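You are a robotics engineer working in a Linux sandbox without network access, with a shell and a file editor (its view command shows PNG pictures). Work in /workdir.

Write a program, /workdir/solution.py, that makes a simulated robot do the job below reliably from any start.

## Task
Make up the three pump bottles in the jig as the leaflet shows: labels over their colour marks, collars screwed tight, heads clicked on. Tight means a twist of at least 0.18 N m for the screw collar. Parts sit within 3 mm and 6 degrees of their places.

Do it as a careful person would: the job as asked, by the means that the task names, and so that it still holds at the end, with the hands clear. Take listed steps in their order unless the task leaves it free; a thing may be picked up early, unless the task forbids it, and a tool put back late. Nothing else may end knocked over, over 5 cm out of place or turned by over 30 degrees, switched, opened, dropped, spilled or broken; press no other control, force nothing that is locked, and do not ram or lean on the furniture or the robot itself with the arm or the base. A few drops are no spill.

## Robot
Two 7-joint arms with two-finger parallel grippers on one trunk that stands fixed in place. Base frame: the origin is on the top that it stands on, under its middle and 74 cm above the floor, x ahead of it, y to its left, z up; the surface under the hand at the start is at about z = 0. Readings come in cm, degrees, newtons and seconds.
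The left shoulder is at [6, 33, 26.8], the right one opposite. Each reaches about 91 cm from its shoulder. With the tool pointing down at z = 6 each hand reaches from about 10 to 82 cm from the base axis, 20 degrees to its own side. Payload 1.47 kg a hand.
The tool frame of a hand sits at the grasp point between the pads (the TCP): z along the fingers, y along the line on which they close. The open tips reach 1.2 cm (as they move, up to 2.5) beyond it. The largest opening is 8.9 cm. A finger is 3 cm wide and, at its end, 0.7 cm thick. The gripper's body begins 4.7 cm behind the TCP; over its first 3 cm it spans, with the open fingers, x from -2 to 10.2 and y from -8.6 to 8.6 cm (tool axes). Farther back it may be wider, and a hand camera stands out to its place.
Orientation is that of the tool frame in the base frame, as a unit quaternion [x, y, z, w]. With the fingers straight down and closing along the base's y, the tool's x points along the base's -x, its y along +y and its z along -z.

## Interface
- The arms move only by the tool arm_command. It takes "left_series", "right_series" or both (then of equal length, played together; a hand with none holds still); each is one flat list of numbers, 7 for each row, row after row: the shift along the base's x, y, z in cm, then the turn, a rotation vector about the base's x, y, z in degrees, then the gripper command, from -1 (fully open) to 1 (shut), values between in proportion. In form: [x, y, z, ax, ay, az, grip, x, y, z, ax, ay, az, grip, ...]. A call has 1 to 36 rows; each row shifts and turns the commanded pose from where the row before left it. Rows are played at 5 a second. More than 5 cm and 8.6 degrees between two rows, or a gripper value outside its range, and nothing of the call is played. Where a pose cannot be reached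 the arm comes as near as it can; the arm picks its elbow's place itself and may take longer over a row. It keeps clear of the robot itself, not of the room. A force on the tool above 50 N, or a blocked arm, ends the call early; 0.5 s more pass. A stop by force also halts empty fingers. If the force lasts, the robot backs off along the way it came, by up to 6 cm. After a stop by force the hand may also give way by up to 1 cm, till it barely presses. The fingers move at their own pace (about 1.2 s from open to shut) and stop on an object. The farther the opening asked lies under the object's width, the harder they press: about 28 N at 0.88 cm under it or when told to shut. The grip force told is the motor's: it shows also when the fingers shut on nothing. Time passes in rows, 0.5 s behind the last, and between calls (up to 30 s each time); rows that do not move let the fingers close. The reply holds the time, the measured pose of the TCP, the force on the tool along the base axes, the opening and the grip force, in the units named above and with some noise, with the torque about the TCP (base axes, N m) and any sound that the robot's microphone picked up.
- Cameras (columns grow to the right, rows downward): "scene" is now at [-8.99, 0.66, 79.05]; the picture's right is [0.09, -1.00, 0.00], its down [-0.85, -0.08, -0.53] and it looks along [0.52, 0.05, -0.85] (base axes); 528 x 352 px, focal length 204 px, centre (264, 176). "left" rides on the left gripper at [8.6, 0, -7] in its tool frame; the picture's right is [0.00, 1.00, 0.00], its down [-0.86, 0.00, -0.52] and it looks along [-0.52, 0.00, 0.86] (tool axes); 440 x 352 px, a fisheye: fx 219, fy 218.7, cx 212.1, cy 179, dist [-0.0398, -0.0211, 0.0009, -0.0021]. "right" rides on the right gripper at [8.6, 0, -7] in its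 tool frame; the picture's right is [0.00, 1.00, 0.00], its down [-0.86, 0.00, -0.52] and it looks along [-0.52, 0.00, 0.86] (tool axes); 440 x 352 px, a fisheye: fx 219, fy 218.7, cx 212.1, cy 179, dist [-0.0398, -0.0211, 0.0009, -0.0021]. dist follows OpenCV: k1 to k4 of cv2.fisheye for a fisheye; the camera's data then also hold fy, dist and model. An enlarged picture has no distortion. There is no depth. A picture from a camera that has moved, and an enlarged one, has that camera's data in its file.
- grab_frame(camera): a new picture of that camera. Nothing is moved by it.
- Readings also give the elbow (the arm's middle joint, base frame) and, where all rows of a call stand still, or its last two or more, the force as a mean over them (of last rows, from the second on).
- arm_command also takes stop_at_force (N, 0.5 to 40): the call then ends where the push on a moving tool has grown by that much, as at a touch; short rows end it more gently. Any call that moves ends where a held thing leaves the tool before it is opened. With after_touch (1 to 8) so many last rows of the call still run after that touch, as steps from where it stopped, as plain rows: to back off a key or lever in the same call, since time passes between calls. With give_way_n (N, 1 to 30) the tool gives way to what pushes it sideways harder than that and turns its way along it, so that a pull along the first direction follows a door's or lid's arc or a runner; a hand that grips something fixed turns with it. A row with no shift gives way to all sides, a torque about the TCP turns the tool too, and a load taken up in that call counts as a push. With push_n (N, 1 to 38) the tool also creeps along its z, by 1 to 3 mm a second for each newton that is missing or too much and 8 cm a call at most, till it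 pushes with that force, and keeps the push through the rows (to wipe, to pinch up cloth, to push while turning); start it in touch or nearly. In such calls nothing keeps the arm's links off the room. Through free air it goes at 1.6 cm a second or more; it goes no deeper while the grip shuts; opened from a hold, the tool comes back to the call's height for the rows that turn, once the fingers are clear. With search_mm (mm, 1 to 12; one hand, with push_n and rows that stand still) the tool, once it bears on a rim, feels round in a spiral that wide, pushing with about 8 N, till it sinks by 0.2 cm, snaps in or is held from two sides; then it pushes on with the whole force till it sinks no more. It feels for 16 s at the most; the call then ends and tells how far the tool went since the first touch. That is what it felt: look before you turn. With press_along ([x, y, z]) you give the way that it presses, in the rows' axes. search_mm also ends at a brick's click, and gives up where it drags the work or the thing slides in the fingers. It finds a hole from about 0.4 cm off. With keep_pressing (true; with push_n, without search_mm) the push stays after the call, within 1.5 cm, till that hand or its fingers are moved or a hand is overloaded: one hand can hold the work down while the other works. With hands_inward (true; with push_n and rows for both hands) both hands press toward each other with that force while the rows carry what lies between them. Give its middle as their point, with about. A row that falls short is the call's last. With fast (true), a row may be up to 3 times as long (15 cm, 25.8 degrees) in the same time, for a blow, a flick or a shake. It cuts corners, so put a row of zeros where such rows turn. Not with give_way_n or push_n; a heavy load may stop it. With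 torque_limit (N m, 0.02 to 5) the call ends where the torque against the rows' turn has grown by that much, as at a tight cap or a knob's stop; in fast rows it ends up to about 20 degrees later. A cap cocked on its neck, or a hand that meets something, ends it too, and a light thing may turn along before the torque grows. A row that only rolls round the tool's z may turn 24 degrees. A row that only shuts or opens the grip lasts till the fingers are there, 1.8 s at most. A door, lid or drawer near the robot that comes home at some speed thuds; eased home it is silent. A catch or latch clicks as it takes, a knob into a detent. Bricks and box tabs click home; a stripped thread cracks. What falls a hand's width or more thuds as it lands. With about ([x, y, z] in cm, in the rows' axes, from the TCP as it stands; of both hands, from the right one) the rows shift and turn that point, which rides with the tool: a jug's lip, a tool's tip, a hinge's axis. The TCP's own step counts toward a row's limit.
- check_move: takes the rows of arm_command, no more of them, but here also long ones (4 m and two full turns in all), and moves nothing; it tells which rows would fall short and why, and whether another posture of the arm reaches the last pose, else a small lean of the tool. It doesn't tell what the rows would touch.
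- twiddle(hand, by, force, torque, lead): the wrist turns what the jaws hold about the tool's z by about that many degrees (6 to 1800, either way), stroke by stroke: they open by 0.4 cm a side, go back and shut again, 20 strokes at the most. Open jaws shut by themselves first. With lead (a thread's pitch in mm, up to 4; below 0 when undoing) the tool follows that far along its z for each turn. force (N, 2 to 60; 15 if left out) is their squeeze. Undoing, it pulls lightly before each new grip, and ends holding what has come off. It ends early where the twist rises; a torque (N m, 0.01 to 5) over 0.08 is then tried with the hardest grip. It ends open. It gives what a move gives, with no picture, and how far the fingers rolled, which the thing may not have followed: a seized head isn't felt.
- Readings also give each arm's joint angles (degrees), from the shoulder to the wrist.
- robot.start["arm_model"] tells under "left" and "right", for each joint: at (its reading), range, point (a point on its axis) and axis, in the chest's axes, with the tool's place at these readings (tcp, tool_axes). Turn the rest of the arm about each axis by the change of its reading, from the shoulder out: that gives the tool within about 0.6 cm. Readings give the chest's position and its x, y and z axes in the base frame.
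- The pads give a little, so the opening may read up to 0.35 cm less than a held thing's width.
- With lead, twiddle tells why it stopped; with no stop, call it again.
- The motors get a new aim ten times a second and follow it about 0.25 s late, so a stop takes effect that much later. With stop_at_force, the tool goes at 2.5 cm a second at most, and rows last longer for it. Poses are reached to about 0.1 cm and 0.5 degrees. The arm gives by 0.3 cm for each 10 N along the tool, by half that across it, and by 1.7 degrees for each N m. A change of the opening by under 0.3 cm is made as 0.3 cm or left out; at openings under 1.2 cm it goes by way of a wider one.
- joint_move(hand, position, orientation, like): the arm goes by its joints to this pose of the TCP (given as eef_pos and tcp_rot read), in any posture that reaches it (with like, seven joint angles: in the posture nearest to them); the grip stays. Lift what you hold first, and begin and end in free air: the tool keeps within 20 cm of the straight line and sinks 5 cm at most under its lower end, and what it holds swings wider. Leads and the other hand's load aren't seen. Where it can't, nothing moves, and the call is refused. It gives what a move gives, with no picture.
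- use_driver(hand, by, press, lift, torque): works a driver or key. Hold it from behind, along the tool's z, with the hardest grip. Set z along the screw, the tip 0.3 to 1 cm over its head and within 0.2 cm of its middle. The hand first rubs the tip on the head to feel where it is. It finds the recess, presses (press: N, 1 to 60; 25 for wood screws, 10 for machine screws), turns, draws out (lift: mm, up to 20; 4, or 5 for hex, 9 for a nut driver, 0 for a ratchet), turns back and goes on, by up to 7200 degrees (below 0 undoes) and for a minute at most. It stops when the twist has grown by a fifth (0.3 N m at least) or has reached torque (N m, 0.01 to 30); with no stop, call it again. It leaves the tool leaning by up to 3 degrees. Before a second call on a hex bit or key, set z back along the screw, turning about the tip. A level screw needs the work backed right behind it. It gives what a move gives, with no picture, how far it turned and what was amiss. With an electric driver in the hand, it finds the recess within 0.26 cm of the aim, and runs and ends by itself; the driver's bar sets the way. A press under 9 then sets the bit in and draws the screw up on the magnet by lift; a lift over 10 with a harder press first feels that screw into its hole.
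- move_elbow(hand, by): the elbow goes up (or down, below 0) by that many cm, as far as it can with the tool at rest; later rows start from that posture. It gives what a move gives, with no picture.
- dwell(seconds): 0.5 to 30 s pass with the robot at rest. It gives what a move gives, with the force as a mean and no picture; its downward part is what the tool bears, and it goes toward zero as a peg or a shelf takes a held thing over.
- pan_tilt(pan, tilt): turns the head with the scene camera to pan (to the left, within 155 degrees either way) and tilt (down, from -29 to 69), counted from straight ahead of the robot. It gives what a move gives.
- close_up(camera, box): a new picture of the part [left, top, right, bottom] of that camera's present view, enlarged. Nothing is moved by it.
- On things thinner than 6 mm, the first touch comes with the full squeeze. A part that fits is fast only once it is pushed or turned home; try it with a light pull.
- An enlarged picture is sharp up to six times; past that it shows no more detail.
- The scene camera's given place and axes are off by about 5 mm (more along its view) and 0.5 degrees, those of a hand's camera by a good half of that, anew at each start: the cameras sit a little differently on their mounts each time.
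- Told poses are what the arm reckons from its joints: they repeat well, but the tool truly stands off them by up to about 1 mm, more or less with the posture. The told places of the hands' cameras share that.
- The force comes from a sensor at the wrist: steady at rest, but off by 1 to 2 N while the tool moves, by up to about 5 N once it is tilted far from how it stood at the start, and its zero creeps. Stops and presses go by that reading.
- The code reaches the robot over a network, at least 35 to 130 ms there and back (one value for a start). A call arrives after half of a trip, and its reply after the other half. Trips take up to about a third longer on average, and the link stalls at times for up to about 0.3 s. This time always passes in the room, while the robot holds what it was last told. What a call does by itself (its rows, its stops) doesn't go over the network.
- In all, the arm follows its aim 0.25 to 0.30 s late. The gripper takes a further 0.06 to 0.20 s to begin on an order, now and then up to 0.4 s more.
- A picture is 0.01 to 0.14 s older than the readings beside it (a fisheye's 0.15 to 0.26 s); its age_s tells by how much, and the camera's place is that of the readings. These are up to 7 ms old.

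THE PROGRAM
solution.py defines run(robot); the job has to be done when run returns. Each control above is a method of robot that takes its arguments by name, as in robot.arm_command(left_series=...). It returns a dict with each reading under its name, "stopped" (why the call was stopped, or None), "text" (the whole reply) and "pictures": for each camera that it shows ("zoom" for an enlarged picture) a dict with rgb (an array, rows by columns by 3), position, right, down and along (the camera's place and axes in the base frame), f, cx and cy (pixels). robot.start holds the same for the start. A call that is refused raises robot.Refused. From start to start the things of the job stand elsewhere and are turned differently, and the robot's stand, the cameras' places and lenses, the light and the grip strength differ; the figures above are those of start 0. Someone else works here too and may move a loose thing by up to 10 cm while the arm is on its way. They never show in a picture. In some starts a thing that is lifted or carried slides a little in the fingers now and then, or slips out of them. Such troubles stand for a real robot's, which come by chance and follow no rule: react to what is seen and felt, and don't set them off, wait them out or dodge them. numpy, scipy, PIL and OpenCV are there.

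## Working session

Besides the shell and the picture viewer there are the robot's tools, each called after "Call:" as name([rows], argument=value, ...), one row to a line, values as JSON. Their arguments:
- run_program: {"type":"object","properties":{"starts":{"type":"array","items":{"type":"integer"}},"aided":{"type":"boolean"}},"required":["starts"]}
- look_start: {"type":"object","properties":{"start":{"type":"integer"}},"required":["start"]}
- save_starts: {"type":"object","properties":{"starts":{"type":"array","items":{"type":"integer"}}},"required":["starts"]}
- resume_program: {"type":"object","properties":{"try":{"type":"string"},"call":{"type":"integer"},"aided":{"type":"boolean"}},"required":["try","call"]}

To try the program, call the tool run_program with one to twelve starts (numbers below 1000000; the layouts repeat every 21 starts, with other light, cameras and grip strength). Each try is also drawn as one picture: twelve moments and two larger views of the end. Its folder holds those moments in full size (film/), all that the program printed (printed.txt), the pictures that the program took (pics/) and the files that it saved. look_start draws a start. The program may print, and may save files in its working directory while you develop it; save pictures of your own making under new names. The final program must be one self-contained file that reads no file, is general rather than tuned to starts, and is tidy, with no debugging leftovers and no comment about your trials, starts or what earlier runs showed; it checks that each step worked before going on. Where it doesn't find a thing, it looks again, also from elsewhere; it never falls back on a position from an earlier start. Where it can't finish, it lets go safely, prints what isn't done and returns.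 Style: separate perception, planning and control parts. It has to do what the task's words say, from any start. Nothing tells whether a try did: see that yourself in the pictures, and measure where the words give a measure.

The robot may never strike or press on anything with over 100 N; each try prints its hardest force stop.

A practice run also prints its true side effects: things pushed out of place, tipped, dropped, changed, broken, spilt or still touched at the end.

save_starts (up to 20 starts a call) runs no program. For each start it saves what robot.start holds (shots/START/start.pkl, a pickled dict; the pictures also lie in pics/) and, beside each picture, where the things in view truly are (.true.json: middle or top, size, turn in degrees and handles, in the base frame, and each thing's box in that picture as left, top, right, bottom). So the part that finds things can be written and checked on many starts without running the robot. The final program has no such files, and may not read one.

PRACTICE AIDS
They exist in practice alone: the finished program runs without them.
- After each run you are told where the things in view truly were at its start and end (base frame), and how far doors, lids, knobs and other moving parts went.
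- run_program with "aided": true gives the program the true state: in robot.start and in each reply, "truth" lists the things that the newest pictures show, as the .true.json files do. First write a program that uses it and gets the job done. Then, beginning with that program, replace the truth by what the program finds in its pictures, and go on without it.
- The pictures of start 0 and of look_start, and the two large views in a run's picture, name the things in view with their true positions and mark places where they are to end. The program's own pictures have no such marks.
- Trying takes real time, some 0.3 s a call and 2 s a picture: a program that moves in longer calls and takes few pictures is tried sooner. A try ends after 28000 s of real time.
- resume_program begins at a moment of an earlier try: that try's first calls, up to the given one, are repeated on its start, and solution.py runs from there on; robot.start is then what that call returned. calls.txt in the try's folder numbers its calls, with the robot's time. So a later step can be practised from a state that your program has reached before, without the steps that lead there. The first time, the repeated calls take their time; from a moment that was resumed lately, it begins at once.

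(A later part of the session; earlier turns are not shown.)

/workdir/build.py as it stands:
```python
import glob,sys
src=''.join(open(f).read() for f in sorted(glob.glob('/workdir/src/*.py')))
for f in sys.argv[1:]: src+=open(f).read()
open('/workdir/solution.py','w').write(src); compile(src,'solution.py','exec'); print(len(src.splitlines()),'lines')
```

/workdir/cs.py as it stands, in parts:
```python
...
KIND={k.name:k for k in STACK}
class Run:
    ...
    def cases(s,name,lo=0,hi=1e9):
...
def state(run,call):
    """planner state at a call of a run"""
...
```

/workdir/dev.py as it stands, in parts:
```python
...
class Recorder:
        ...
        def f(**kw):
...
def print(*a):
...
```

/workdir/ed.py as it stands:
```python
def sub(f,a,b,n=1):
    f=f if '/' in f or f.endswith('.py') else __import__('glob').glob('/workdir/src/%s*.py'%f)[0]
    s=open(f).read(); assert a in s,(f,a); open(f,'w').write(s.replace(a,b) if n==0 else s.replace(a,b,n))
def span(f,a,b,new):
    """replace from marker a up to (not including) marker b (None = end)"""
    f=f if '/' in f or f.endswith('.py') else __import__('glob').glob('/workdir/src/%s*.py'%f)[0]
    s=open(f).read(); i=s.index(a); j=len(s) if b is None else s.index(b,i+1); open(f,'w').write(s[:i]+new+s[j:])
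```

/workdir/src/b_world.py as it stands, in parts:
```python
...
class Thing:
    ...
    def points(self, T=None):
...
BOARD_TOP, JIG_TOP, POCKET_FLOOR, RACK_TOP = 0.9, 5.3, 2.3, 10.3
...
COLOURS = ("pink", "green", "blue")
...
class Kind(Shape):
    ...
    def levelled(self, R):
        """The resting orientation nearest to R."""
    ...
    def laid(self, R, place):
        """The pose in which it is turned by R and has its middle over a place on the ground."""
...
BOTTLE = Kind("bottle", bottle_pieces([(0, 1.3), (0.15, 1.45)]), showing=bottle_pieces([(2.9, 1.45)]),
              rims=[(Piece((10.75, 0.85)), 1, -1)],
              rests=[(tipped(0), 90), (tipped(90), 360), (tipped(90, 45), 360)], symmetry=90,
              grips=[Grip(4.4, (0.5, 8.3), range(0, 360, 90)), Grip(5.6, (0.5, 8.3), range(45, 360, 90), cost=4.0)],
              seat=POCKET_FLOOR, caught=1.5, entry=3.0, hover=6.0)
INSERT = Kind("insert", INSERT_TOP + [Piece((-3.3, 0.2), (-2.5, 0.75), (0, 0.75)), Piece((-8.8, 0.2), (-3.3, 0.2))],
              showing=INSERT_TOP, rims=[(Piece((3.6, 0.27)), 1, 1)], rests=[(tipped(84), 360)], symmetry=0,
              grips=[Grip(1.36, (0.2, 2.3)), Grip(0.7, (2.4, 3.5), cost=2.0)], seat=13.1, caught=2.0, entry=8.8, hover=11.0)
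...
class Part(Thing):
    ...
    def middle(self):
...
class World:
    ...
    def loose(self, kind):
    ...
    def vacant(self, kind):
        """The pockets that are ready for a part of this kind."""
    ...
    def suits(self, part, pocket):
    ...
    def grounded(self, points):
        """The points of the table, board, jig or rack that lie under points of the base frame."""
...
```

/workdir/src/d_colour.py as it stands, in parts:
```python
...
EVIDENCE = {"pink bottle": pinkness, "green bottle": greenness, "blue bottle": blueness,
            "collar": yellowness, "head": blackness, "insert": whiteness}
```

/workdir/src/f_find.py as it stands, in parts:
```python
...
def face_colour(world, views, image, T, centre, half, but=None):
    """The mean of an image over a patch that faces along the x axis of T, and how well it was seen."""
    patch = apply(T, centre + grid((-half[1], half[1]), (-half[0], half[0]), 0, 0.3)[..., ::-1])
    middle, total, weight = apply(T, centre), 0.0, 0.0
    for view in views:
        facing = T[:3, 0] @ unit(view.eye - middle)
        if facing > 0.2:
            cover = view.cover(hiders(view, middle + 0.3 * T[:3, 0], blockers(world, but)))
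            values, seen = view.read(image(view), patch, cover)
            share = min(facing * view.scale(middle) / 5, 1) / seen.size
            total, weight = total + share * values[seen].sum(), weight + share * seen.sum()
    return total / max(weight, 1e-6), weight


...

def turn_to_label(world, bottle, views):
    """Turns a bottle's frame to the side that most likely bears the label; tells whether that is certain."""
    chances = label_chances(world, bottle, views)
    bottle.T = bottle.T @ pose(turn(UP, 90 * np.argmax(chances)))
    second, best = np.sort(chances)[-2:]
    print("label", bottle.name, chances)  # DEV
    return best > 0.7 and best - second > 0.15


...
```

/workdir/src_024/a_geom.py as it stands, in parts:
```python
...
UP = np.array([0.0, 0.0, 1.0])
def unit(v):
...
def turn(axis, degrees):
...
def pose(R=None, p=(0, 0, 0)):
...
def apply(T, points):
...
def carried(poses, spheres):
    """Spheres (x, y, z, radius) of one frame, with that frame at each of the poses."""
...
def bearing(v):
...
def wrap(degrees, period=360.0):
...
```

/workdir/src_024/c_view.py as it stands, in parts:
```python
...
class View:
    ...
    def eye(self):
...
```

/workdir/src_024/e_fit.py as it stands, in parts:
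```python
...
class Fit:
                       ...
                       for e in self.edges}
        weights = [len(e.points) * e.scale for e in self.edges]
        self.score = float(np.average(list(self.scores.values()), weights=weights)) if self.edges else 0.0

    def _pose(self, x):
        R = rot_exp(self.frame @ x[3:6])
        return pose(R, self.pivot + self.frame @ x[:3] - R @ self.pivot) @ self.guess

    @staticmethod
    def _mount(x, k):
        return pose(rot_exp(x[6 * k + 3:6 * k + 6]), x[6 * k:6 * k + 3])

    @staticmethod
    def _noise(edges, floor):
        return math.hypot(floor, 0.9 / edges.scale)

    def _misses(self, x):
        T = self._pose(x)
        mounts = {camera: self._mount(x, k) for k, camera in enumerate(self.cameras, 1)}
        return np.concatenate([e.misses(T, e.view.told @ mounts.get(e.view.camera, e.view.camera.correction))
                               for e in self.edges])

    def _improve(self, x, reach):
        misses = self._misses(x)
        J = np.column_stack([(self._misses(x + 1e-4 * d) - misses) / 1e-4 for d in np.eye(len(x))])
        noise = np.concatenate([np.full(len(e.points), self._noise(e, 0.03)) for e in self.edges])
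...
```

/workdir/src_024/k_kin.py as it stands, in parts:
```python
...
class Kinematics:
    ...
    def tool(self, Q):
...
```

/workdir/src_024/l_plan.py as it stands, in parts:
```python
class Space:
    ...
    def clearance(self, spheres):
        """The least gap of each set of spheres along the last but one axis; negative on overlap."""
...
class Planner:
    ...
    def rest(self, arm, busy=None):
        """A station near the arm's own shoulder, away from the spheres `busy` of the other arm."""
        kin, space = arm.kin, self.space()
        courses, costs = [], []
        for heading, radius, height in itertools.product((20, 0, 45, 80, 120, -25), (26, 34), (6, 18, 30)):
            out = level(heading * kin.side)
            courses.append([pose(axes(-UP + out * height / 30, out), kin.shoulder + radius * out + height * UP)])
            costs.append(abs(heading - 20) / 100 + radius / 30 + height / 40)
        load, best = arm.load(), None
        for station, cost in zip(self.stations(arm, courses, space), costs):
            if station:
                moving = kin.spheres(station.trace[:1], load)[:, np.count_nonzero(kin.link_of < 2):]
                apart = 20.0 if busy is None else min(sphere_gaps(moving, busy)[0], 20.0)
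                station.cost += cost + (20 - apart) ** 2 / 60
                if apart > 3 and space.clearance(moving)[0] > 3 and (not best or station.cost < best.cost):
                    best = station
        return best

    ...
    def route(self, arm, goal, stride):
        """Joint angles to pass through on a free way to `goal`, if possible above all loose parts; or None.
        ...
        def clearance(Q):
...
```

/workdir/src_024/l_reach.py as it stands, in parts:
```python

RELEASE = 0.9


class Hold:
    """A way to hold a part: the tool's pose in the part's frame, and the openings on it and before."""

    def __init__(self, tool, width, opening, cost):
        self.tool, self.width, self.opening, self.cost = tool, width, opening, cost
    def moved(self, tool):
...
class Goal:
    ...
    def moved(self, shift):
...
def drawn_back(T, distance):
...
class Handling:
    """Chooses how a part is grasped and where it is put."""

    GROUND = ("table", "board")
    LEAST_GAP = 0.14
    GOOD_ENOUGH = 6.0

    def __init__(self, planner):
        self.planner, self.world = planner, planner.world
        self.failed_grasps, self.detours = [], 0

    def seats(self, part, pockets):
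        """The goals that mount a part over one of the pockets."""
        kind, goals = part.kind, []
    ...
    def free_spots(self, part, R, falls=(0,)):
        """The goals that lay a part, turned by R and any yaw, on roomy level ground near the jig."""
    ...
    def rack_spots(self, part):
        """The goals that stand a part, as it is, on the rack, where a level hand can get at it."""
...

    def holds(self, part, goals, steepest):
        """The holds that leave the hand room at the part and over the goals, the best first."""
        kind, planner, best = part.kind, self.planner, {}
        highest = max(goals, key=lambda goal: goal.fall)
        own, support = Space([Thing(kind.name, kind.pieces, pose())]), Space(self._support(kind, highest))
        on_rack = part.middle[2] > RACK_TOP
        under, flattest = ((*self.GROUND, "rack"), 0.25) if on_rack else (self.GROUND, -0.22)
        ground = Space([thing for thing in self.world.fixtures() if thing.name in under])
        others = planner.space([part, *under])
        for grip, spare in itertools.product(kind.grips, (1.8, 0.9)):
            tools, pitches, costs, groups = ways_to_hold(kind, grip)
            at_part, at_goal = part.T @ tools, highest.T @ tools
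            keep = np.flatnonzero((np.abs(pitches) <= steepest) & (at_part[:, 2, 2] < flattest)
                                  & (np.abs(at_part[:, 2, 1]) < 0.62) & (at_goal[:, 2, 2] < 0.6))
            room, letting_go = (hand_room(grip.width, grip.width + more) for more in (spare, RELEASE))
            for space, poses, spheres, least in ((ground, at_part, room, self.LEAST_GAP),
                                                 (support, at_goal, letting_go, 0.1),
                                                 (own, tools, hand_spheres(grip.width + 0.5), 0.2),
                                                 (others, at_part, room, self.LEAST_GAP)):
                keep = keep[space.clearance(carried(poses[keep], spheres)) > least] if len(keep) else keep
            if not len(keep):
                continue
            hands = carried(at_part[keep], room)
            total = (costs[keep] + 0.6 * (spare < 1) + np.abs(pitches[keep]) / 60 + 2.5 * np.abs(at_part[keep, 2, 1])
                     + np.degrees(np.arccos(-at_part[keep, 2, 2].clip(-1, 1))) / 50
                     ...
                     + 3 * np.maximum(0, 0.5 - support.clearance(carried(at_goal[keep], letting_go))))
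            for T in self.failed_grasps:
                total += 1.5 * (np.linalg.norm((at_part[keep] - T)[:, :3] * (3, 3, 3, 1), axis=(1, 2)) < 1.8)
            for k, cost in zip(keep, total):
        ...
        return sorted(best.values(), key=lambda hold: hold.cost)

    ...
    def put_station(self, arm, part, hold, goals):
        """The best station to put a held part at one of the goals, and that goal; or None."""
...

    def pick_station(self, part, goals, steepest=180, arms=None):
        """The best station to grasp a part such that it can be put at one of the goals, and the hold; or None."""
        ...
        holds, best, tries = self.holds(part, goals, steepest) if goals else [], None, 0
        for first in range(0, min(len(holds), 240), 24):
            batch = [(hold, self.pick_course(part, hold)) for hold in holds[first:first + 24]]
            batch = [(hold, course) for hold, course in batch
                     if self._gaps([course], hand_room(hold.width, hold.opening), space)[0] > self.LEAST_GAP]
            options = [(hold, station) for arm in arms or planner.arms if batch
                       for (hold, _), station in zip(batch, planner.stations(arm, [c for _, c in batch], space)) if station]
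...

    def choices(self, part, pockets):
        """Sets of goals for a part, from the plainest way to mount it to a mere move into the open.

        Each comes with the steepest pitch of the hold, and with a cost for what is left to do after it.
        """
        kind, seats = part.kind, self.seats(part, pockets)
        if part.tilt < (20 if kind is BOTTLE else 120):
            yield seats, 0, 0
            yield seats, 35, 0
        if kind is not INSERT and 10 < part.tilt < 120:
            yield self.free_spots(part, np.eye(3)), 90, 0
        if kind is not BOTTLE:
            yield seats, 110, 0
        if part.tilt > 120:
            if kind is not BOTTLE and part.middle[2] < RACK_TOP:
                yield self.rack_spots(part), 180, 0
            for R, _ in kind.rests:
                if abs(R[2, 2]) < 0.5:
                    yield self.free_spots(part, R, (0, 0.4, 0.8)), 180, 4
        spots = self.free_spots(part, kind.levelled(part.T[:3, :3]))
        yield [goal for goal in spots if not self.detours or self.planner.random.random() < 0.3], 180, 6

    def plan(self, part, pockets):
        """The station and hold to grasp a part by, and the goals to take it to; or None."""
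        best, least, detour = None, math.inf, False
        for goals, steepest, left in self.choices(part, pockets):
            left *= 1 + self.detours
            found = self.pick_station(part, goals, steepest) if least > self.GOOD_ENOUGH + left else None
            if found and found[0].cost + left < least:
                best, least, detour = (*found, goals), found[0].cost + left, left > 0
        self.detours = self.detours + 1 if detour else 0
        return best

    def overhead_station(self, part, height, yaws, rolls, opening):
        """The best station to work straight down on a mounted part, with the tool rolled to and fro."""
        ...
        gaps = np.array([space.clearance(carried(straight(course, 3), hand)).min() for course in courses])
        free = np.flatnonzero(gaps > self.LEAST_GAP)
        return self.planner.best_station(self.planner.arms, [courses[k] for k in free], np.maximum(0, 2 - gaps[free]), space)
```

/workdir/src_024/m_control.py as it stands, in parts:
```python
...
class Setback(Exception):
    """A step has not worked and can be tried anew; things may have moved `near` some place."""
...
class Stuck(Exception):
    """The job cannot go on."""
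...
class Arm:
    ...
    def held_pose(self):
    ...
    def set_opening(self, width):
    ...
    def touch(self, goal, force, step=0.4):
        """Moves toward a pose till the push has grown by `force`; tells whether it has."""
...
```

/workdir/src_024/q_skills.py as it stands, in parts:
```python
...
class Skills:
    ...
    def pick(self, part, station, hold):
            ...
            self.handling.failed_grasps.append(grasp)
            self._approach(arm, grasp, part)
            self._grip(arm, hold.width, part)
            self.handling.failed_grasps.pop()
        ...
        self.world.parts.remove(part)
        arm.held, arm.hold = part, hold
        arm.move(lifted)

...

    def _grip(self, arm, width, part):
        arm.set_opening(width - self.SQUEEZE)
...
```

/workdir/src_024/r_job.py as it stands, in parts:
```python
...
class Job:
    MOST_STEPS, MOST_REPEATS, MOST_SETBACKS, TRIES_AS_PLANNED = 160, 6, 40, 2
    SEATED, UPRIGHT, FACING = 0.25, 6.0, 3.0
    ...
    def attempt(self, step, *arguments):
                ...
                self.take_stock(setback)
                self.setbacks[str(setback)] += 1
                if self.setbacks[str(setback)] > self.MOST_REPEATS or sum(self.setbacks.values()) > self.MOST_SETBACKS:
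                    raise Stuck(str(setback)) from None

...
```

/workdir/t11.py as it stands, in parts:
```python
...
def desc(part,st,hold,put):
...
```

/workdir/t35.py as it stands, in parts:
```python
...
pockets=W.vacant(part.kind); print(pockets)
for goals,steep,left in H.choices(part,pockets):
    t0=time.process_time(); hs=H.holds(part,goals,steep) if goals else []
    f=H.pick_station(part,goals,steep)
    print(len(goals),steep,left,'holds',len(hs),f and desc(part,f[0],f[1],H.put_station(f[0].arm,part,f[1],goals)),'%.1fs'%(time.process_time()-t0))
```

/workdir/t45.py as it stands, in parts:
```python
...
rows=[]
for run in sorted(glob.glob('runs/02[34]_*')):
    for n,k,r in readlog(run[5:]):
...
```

View /workdir/v/a.png

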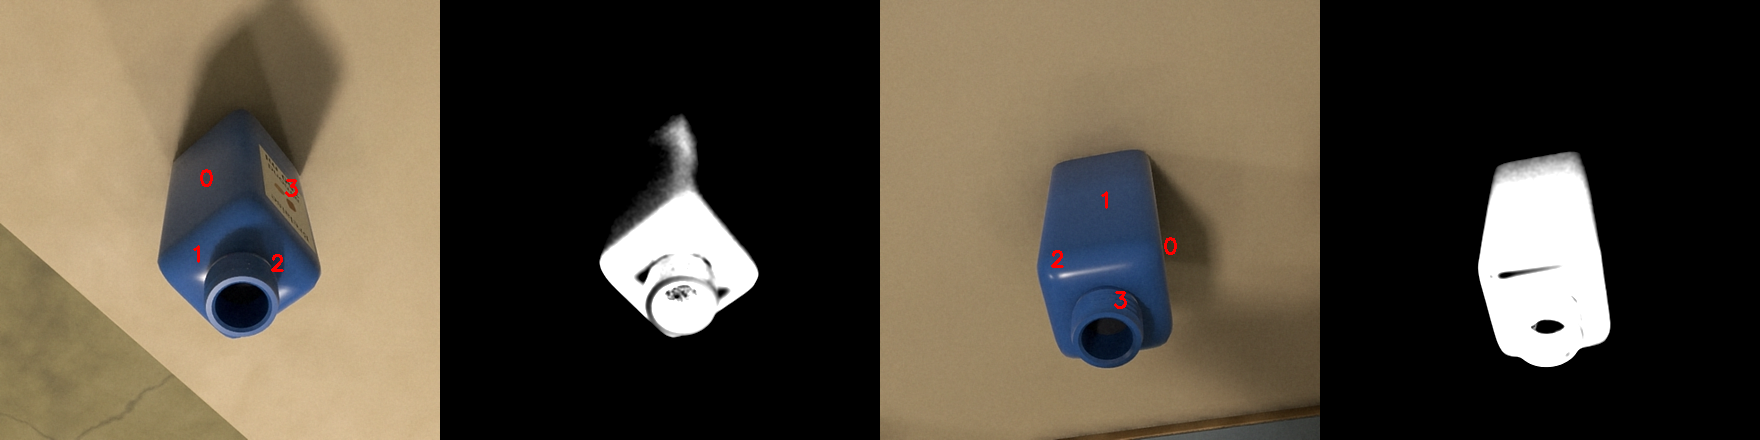

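```bash
cd /workdir && cat > t46.py <<'EOF'
from cs import *
import glob
rows=[]
for run in sorted(glob.glob('runs/02[34]_*')):
    R=Run(run[5:]); seen=set()
    for c,a,k in R.cases('turn_to_label'):
        w,b,views=a
        for v in views:
            if v.call in seen: continue
            seen.add(v.call)
            t=[t for t in v.truth if b.colour in t['name']]
            if not t or t[0].get('tilt',0)>10: continue
            for s in range(4):
                T=b.T@pose(turn(UP,90*s)); mid=apply(T,np.array([2.2,0,5.5])); f=T[:3,0]@unit(v.eye-mid)
                col,wt=face_colour(w,[v],EVIDENCE[b.name],T,np.array([2.2,0,5.5]),(1.0,1.8),b)
                if wt>.2: rows.append((COLOURS.index(b.colour),f,col,abs(wrap(bearing(T[:3,0])-t[0]['yaw']+90))<45))
a=np.array(rows)
for c in range(3):
  for lo in np.arange(.2,.8,.05):
    m=(a[:,0]==c)&(a[:,1]>=lo)&(a[:,1]<lo+.05); p=a[m&(a[:,3]==0),2]; l=a[m&(a[:,3]==1),2]
    print(COLOURS[c],'%.2f'%lo,'plain',len(p),np.sort(p)[:4],'label',len(l),np.sort(l)[-2:])
EOF
python3 t46.py
```

```text
pink 0.20 plain 4 [1. 1. 1. 1.] label 0 []
pink 0.25 plain 5 [1. 1. 1. 1.] label 9 [0.02 0.03]
pink 0.30 plain 12 [1. 1. 1. 1.] label 7 [0.02 0.02]
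pink 0.35 plain 20 [1. 1. 1. 1.] label 5 [0.03 0.03]
pink 0.40 plain 0 [] label 7 [0.03 0.03]
pink 0.45 plain 0 [] label 12 [0.03 0.03]
pink 0.50 plain 0 [] label 1 [0.02]
pink 0.55 plain 20 [1. 1. 1. 1.] label 14 [0.03 0.03]
pink 0.60 plain 5 [1. 1. 1. 1.] label 19 [0.03 0.03]
pink 0.65 plain 3 [0.98 0.99 1.  ] label 0 []
pink 0.70 plain 3 [0.96 0.96 0.98] label 0 []
pink 0.75 plain 0 [] label 0 []
pink 0.80 plain 0 [] label 0 []
green 0.20 plain 10 [0.94 0.97 0.99 1.  ] label 3 [0.01 0.02]
green 0.25 plain 10 [0.99 1.   1.   1.  ] label 6 [0.03 0.04]
green 0.30 plain 43 [0.64 0.7  0.75 0.75] label 4 [0.03 0.04]
green 0.35 plain 27 [0.65 0.84 0.93 0.94] label 9 [0.05 0.09]
green 0.40 plain 0 [] label 0 []
green 0.45 plain 4 [1. 1. 1. 1.] label 0 []
green 0.50 plain 9 [0.98 0.99 0.99 1.  ] label 26 [0.07 0.07]
green 0.55 plain 1 [1.] label 19 [0.06 0.08]
green 0.60 plain 4 [1. 1. 1. 1.] label 5 [0.05 0.06]
green 0.65 plain 0 [] label 0 []
green 0.70 plain 0 [] label 0 []
green 0.75 plain 0 [] label 0 []
green 0.80 plain 0 [] label 0 []
blue 0.20 plain 4 [0.64 0.99 1.   1.  ] label 5 [0. 0.]
blue 0.25 plain 14 [0.04 0.73 0.97 1.  ] label 3 [0. 0.]
blue 0.30 plain 14 [0.59 0.88 0.94 0.97] label 4 [0. 0.]
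blue 0.35 plain 17 [0.88 0.93 0.95 0.96] label 7 [0. 0.]
blue 0.40 plain 2 [1. 1.] label 17 [0. 0.]
blue 0.45 plain 0 [] label 11 [0. 0.]
blue 0.50 plain 2 [1. 1.] label 4 [0. 0.]
blue 0.55 plain 23 [0.93 0.96 0.97 0.98] label 11 [0. 0.]
blue 0.60 plain 3 [0.89 1.   1.  ] label 16 [0. 0.]
blue 0.65 plain 0 [] label 0 []
blue 0.70 plain 1 [0.98] label 0 []
blue 0.75 plain 0 [] label 0 []
blue 0.80 plain 0 [] label 0 []
```

```bash
cd /workdir && cat > e2.py <<'EOF'
from ed import *
sub('f_','if facing > 0.2:','if facing > 0.3:')
sub('l_plan','''        for heading, radius, height in itertools.product((20, 0, 45, 80, 120, -25), (26, 34), (6, 18, 30)):''','''        spots = ((26, 6), (26, 18), (34, 6), (34, 18), (34, 30))
        for heading, (radius, height) in itertools.product((20, 0, 45, 80, 120, -25), spots):''')
sub('l_reach','''RELEASE = 0.9
''','''RELEASE = 0.9
LEAST_GAP, BRUSHING = 0.14, -0.3

# A way to deal with a part: the goals to take it to, the steepest pitch of the hold, a cost for
# what is left to do afterwards, and the least gap between the fingers and what lies round the part.
Choice = collections.namedtuple("Choice", "goals steepest left least_gap", defaults=(180, 0, LEAST_GAP))
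''')
sub('l_reach','''    LEAST_GAP = 0.14
''','')
sub('l_reach','''    def holds(self, part, goals, steepest):''','''    def holds(self, part, choice):''')
sub('l_reach','''highest = max(goals, key''','''highest = max(choice.goals, key''')
sub('l_reach','''itertools.product(kind.grips, (1.8, 0.9)):''','''itertools.product(kind.grips, (1.8, 0.9) if choice.least_gap > 0 else (0.9, 0.6)):''')
sub('l_reach','''np.abs(pitches) <= steepest''','''np.abs(pitches) <= choice.steepest''')
sub('l_reach','''(ground, at_part, room, self.LEAST_GAP)''','''(ground, at_part, room, choice.least_gap)''')
sub('l_reach','''(others, at_part, room, self.LEAST_GAP)''','''(others, at_part, room, choice.least_gap)''')
span('l_reach','''            hands = carried(at_part[keep], room)''','''            for T in self.failed_grasps''','''            to_ground, to_others = (space.clearance(carried(at_part[keep], room)) for space in (ground, others))
            total = (costs[keep] + 0.6 * (spare < 1) + np.abs(pitches[keep]) / 60 + 2.5 * np.abs(at_part[keep, 2, 1])
                     + np.degrees(np.arccos(-at_part[keep, 2, 2].clip(-1, 1))) / 50
                     + 2 * np.maximum(0, 1 - to_others) + 3 * np.maximum(0, 0.35 - to_ground)
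                     + 15 * (np.maximum(0, LEAST_GAP - to_others) + np.maximum(0, LEAST_GAP - to_ground))
                     + 3 * np.maximum(0, 0.5 - support.clearance(carried(at_goal[keep], letting_go))))
''')
span('l_reach','    def pick_station','        for first in range(0, min(len(holds)','''    def pick_station(self, part, choice):
        """The best station to grasp a part such that it can be put at one of a choice's goals, and the hold; or None."""
        planner, space, goals = self.planner, self.planner.space([part]), choice.goals
        holds, best, tries = self.holds(part, choice) if goals else [], None, 0
''')
sub('l_reach','space)[0] > self.LEAST_GAP]','space)[0] > choice.least_gap]')
sub('l_reach','for arm in arms or planner.arms if batch','for arm in planner.arms if batch')
sub('l_reach','gaps > self.LEAST_GAP','gaps > LEAST_GAP')
span('l_reach','    def choices','    def overhead_station','''    def choices(self, part, pockets):
        """Ways to deal with a part, from the plainest way to mount it to a mere move into the open."""
        kind, seats = part.kind, self.seats(part, pockets)
        if part.tilt < (20 if kind is BOTTLE else 120):
            yield Choice(seats, 0)
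            yield Choice(seats, 35)
        if kind is not INSERT and 10 < part.tilt < 120:
            yield Choice(self.free_spots(part, np.eye(3)), 90)
        if kind is not BOTTLE:
            yield Choice(seats, 110)
        if part.tilt > 120:
            if kind is not BOTTLE and part.middle[2] < RACK_TOP:
                yield Choice(self.rack_spots(part))
            for R, _ in kind.rests:
                if abs(R[2, 2]) < 0.5:
                    yield Choice(self.free_spots(part, R, (0, 0.4, 0.8)), left=4)
        spots = [goal for goal in self.free_spots(part, kind.levelled(part.T[:3, :3]))
                 if not self.detours or self.planner.random.random() < 0.3]
        yield Choice(spots, left=6)
        yield Choice(spots, left=30, least_gap=BRUSHING)

    def plan(self, part, pockets):
        """The station and hold to grasp a part by, and the goals to take it to; or None."""
        best, least, detour = None, math.inf, False
        for choice in self.choices(part, pockets):
            left = choice.left * (1 + self.detours)
            found = self.pick_station(part, choice) if least > self.GOOD_ENOUGH + left else None
            if found and found[0].cost + left < least:
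                best, least, detour = (*found, choice.goals), found[0].cost + left, left > 0
        self.detours = self.detours + 1 if detour else 0
        return best

''')
span('q_','''    @staticmethod
    def _approach''','    def _grip','''    @staticmethod
    def _approach(arm, goal, part):
        """Moves the fingers gently toward a part; returns by how much a touch has kept them short of `goal`."""
        touched = arm.touch(goal, 5, step=0.5)
        short = max((goal[:3, 3] - arm.tool[:3, 3]) @ goal[:3, 2], 0.0) * touched
        if short > -BRUSHING:
            raise Setback(f"the hand met something on its way to the {part.name}", part.middle)
        return short

''')
sub('q_','''            self._approach(arm, grasp, part)
''','''            short = self._approach(arm, grasp, part)
''')
sub('q_','''arm.held, arm.hold = part, hold
''','''arm.held, arm.hold = part, hold.moved(drawn_back(hold.tool, short))
''')
sub('t35.py','for goals,steep,left in H.choices(part,pockets):','for ch in H.choices(part,pockets):\n    goals,steep,left,_=ch')
sub('t35.py','H.holds(part,goals,steep)','H.holds(part,ch)'); sub('t35.py','H.pick_station(part,goals,steep)','H.pick_station(part,ch)')
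EOF
python3 e2.py; python3 t35.py 024_start46 427 insert | tail -5
cat > t47.py <<'EOF'
# synthetic dropped parts: planning coverage
from cs import *
from t11 import desc
R,W,pl,H=state(sys.argv[1],int(sys.argv[2])); kind=KIND[sys.argv[3]]; mode=sys.argv[4]; rng=np.random.default_rng(int(sys.argv[6]) if len(sys.argv)>6 else 0)
part=W.loose(kind)[0]; n=0
while n<int(sys.argv[5]):
    if mode=='gutter':
        x,y=rng.uniform(14.1,15.2),rng.uniform(-20,20); Rr=W.bench[:3,:3]@turn(UP,rng.choice([0,180])+rng.uniform(-3,3))@kind.rests[0][0]
        part.T=kind.laid(Rr,apply(W.bench,(x,y,0)))
    else:
        x,y=rng.uniform(-20,13),rng.uniform(-28,34); Rr=turn(UP,rng.uniform(0,360))@kind.rests[rng.integers(len(kind.rests))][0]
        if mode=='behind': x=rng.uniform(5,13)
        part.T=kind.laid(Rr,W.grounded(apply(W.bench,np.array([x,y,0.]))))
        if part.middle[2]>5: continue
        pts=part.points(); sp=np.column_stack([pts,np.zeros(len(pts))])
        if pl.space([part]).clearance(sp[None])[0]<-.03: continue
    n+=1; part.propped=False; H.detours=0; t0=time.process_time(); f=H.plan(part,[k for k in W.vacant(kind) if W.suits(part,k)])
    print('%.1f %.1f tilt %d yaw %d:'%(x,y,part.tilt,bearing(part.T[:3,2])),f and desc(part,f[0],f[1],H.put_station(f[0].arm,part,f[1],f[2])),'%.0fs'%(time.process_time()-t0))
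EOF
timeout 280 python3 t47.py 024_start46 427 insert gutter 12 > v/o1 & timeout 280 python3 t47.py 024_start46 427 insert behind 20 > v/o2; wait; cat v/o1 v/o2 | cut -c1-150
```

```text
24 0 0 holds 0 None 0.3s
24 35 0 holds 0 None 0.6s
24 110 0 holds 0 None 1.5s
72 180 6 holds 0 None 1.9s
72 180 30 holds 34 r cost 12.0 hold 10.3 w0.7/1.3 pitch 90 tilt 6 az -101 tip [-0.   -0.55  4.25] | put 1.4 pocket None tilt 6 az -71 yaw -153 3.1s
14.8 -9.2 tilt 84 yaw -92: l cost 11.5 hold 9.3 w0.7/1.3 pitch 90 tilt 16 az -24 tip [ 0.14 -0.53  4.25] | put 1.7 pocket None tilt 16 az 126 yaw -33 
15.0 16.5 tilt 84 yaw -89: l cost 16.6 hold 12.1 w0.7/1.3 pitch 25 tilt 63 az 77 tip [-0.41  0.71  2.23] | put 1.8 pocket None tilt 63 az -103 yaw 1 4
14.9 1.7 tilt 83 yaw 91: l cost 12.5 hold 10.4 w0.7/1.3 pitch 90 tilt 16 az 23 tip [-0.14 -0.53  4.25] | put 1.7 pocket None tilt 16 az -157 yaw -178 
14.1 14.3 tilt 83 yaw 87: l cost 17.8 hold 14.1 w0.7/1.3 pitch 135 tilt 53 az 74 tip [0.04 0.14 4.65] | put 2.1 pocket None tilt 53 az -106 yaw 177 5s
14.9 -13.0 tilt 84 yaw -89: l cost 13.8 hold 11.5 w0.7/1.3 pitch 90 tilt 31 az -10 tip [ 0.28 -0.48  4.25] | put 1.8 pocket None tilt 31 az -160 yaw 3
14.4 -3.1 tilt 83 yaw 87: l cost 12.3 hold 10.2 w0.7/1.3 pitch 90 tilt 16 az 18 tip [-0.14 -0.53  4.25] | put 1.7 pocket None tilt 16 az -162 yaw 177 
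14.2 6.8 tilt 83 yaw 90: r cost 12.5 hold 10.8 w0.7/1.3 pitch 90 tilt 6 az 91 tip [-0.   -0.55  4.25] | put 1.5 pocket None tilt 6 az 61 yaw -29 5s
14.5 19.9 tilt 83 yaw 92: l cost 8.6 hold 7.4 w0.7/2.5 pitch 77 tilt 16 az -151 tip [ 0.15 -0.56  4.15] | put 0.8 pocket 2 tilt 77 az -15 yaw -120 2s
14.9 6.0 tilt 83 yaw 89: r cost 15.5 hold 13.5 w0.7/1.3 pitch 90 tilt 16 az 21 tip [-0.14 -0.53  4.25] | put 1.6 pocket None tilt 16 az -129 yaw -151 
14.2 8.9 tilt 83 yaw 90: r cost 12.2 hold 10.5 w0.7/1.3 pitch 90 tilt 6 az 90 tip [-0.   -0.55  4.25] | put 1.5 pocket None tilt 6 az 60 yaw -30 6s
14.4 -0.6 tilt 83 yaw 92: r cost 12.4 hold 10.7 w0.7/1.3 pitch 90 tilt 6 az 92 tip [-0.   -0.55  4.25] | put 1.5 pocket None tilt 6 az 62 yaw -27 5s
14.5 2.9 tilt 83 yaw 88: r cost 11.3 hold 9.2 w0.7/1.3 pitch 90 tilt 16 az 20 tip [-0.14 -0.53  4.25] | put 1.7 pocket None tilt 16 az -130 yaw -151 6
6.4 -25.9 tilt 84 yaw 172: l cost 12.1 hold 9.6 w1.4/2.0 pitch 55 tilt 32 az -31 tip [-0.05  0.2   0.78] | put 1.8 pocket None tilt 32 az -121 yaw -7 
10.2 -20.3 tilt 84 yaw 151: r cost 3.6 hold 2.4 w1.4/3.2 pitch 77 tilt 7 az -29 tip [-0.   -0.72  1.91] | put 0.5 pocket 2 tilt 77 az 135 yaw 45 2s
12.8 -4.2 tilt 84 yaw -91: r cost 3.2 hold 2.4 w1.4/3.2 pitch 77 tilt 7 az 89 tip [-0.   -0.72  1.91] | put 0.5 pocket 2 tilt 77 az 135 yaw 45 3s
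8.1 12.3 tilt 84 yaw 157: r cost 19.8 hold 17.4 w0.7/1.3 pitch 45 tilt 47 az -51 tip [-0.14  0.24  2.53] | put 1.9 pocket None tilt 47 az 69 yaw -172 
10.0 27.2 tilt 84 yaw -8: l cost 4.4 hold 3.1 w1.4/3.2 pitch 65 tilt 24 az -153 tip [-0.22 -0.81  1.74] | put 0.8 pocket 2 tilt 65 az -15 yaw -90 3s
6.2 -24.4 tilt 84 yaw 31: r cost 5.0 hold 3.2 w1.4/2.3 pitch 77 tilt 7 az -149 tip [-0.   -0.72  1.91] | put 0.5 pocket 2 tilt 77 az 135 yaw 45 3s
9.6 -15.7 tilt 84 yaw -57: r cost 3.3 hold 2.4 w1.4/3.2 pitch 77 tilt 7 az 123 tip [-0.   -0.72  1.91] | put 0.5 pocket 2 tilt 77 az 135 yaw 45 2s
12.4 -21.5 tilt 84 yaw 136: r cost 3.4 hold 2.4 w1.4/3.2 pitch 77 tilt 7 az -44 tip [-0.   -0.72  1.91] | put 0.5 pocket 2 tilt 77 az 135 yaw 45 4s
11.3 2.8 tilt 84 yaw 100: r cost 3.3 hold 2.4 w1.4/3.2 pitch 77 tilt 7 az -79 tip [-0.   -0.72  1.91] | put 0.5 pocket 2 tilt 77 az 135 yaw 45 2s
12.7 17.2 tilt 84 yaw -116: r cost 3.1 hold 2.4 w1.4/3.2 pitch 77 tilt 7 az 64 tip [-0.   -0.72  1.91] | put 0.5 pocket 2 tilt 77 az 135 yaw 45 2s
12.7 25.5 tilt 84 yaw -96: l cost 9.4 hold 8.2 w0.7/1.6 pitch 25 tilt 60 az 90 tip [0.15 0.58 2.34] | put 0.5 pocket 2 tilt 25 az -120 yaw 165 2s
12.4 5.4 tilt 84 yaw 69: r cost 5.9 hold 4.7 w1.4/2.3 pitch 90 tilt 6 az 69 tip [-0.   -0.55  2.05] | put 0.7 pocket 2 tilt 90 az -30 yaw -120 4s
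5.2 17.4 tilt 84 yaw 131: r cost 7.3 hold 6.5 w0.7/2.5 pitch 65 tilt 19 az -49 tip [-0.   -0.82  4.  ] | put 0.6 pocket 2 tilt 65 az 120 yaw 30 4s
9.1 -27.0 tilt 84 yaw -177: r cost 3.7 hold 2.6 w1.4/3.2 pitch 90 tilt 6 az -177 tip [-0.   -0.55  2.05] | put 0.7 pocket 2 tilt 90 az -30 yaw -120 3s
9.5 -1.3 tilt 84 yaw -102: r cost 4.4 hold 3.5 w1.4/3.2 pitch 90 tilt 6 az -102 tip [-0.   -0.55  2.05] | put 0.7 pocket 2 tilt 90 az -30 yaw -120 3s
6.8 -13.0 tilt 84 yaw -130: r cost 4.8 hold 3.5 w1.4/3.2 pitch 77 tilt 7 az 50 tip [-0.   -0.72  1.91] | put 0.5 pocket 2 tilt 77 az 135 yaw 45 4s
9.4 -10.1 tilt 84 yaw 121: r cost 6.8 hold 5.7 w1.4/2.3 pitch 90 tilt 16 az -170 tip [ 0.14 -0.53  2.05] | put 0.7 pocket 2 tilt 90 az -30 yaw -135 3s
8.0 10.8 tilt 84 yaw -104: r cost 9.1 hold 8.3 w1.4/2.3 pitch 65 tilt 24 az 111 tip [-0.08 -0.29  1.66] | put 0.5 pocket 2 tilt 65 az 135 yaw 60 2s
11.6 28.4 tilt 84 yaw -74: l cost 12.4 hold 9.4 w0.7/1.6 pitch 103 tilt 24 az -113 tip [-0.06 -0.24  4.34] | put 2.5 pocket 2 tilt 103 az -30 yaw -105
5.5 -20.1 tilt 84 yaw -138: r cost 3.7 hold 2.6 w1.4/3.2 pitch 90 tilt 6 az -139 tip [-0.   -0.55  2.05] | put 0.7 pocket 2 tilt 90 az -30 yaw -120 2s
```

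```bash
cd /workdir && python3 - <<'EOF'
from ed import *
span('r_','''                self.setbacks[str(setback)] += 1''','''                    raise Stuck(str(setback))''','''                occasion = str(setback), sum(part.pocket is not None for part in self.world.parts)
                self.setbacks[occasion] += 1
                if self.setbacks[occasion] > self.MOST_REPEATS or self.setbacks.total() > self.MOST_SETBACKS:
''')
sub('r_','160, 6, 40, 2','200, 6, 50, 2')
EOF
cat > drop.py <<'EOF'

_drop = dict(rng=None, last=None, n=0)
_travel = Arm.travel
def _travel2(s, route):
    if _drop['rng'] is None: _drop['rng'] = np.random.default_rng(int(abs(s.link.robot.start['left_eef_pos'][0] * 1e4 + s.link.robot.start['right_eef_pos'][1] * 100)))
    rng = _drop['rng']
    if s.held is not None and s.held is not _drop['last']:
        _drop['last'] = s.held
        if rng.random() < {'bottle': .25, 'insert': .4, 'collar': .3, 'head': .3}[s.held.kind.name] and _drop['n'] < 6:
            _drop['n'] += 1
            u = max(0, rng.uniform(-.3, .95)) * len(route); k = int(u); qs = [s.joints, *route]
            if u > 0.05: _travel(s, [*route[:k], qs[k] + (u - k) * (qs[k + 1] - qs[k])])
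            o = s.opening; s.set_opening(s.hold.width + 1.2); s.set_opening(o)
            print('DROP', s.held.name, s.held_pose[:3, 3])
            raise Setback('test drop %d' % _drop['n'])
    return _travel(s, route)
Arm.travel = _travel2
EOF
python3 -V; python3 build.py dev.py drop.py; rm -rf src_025; cp -r src src_025
```

```text
Python 3.13.15
2584 lines
```

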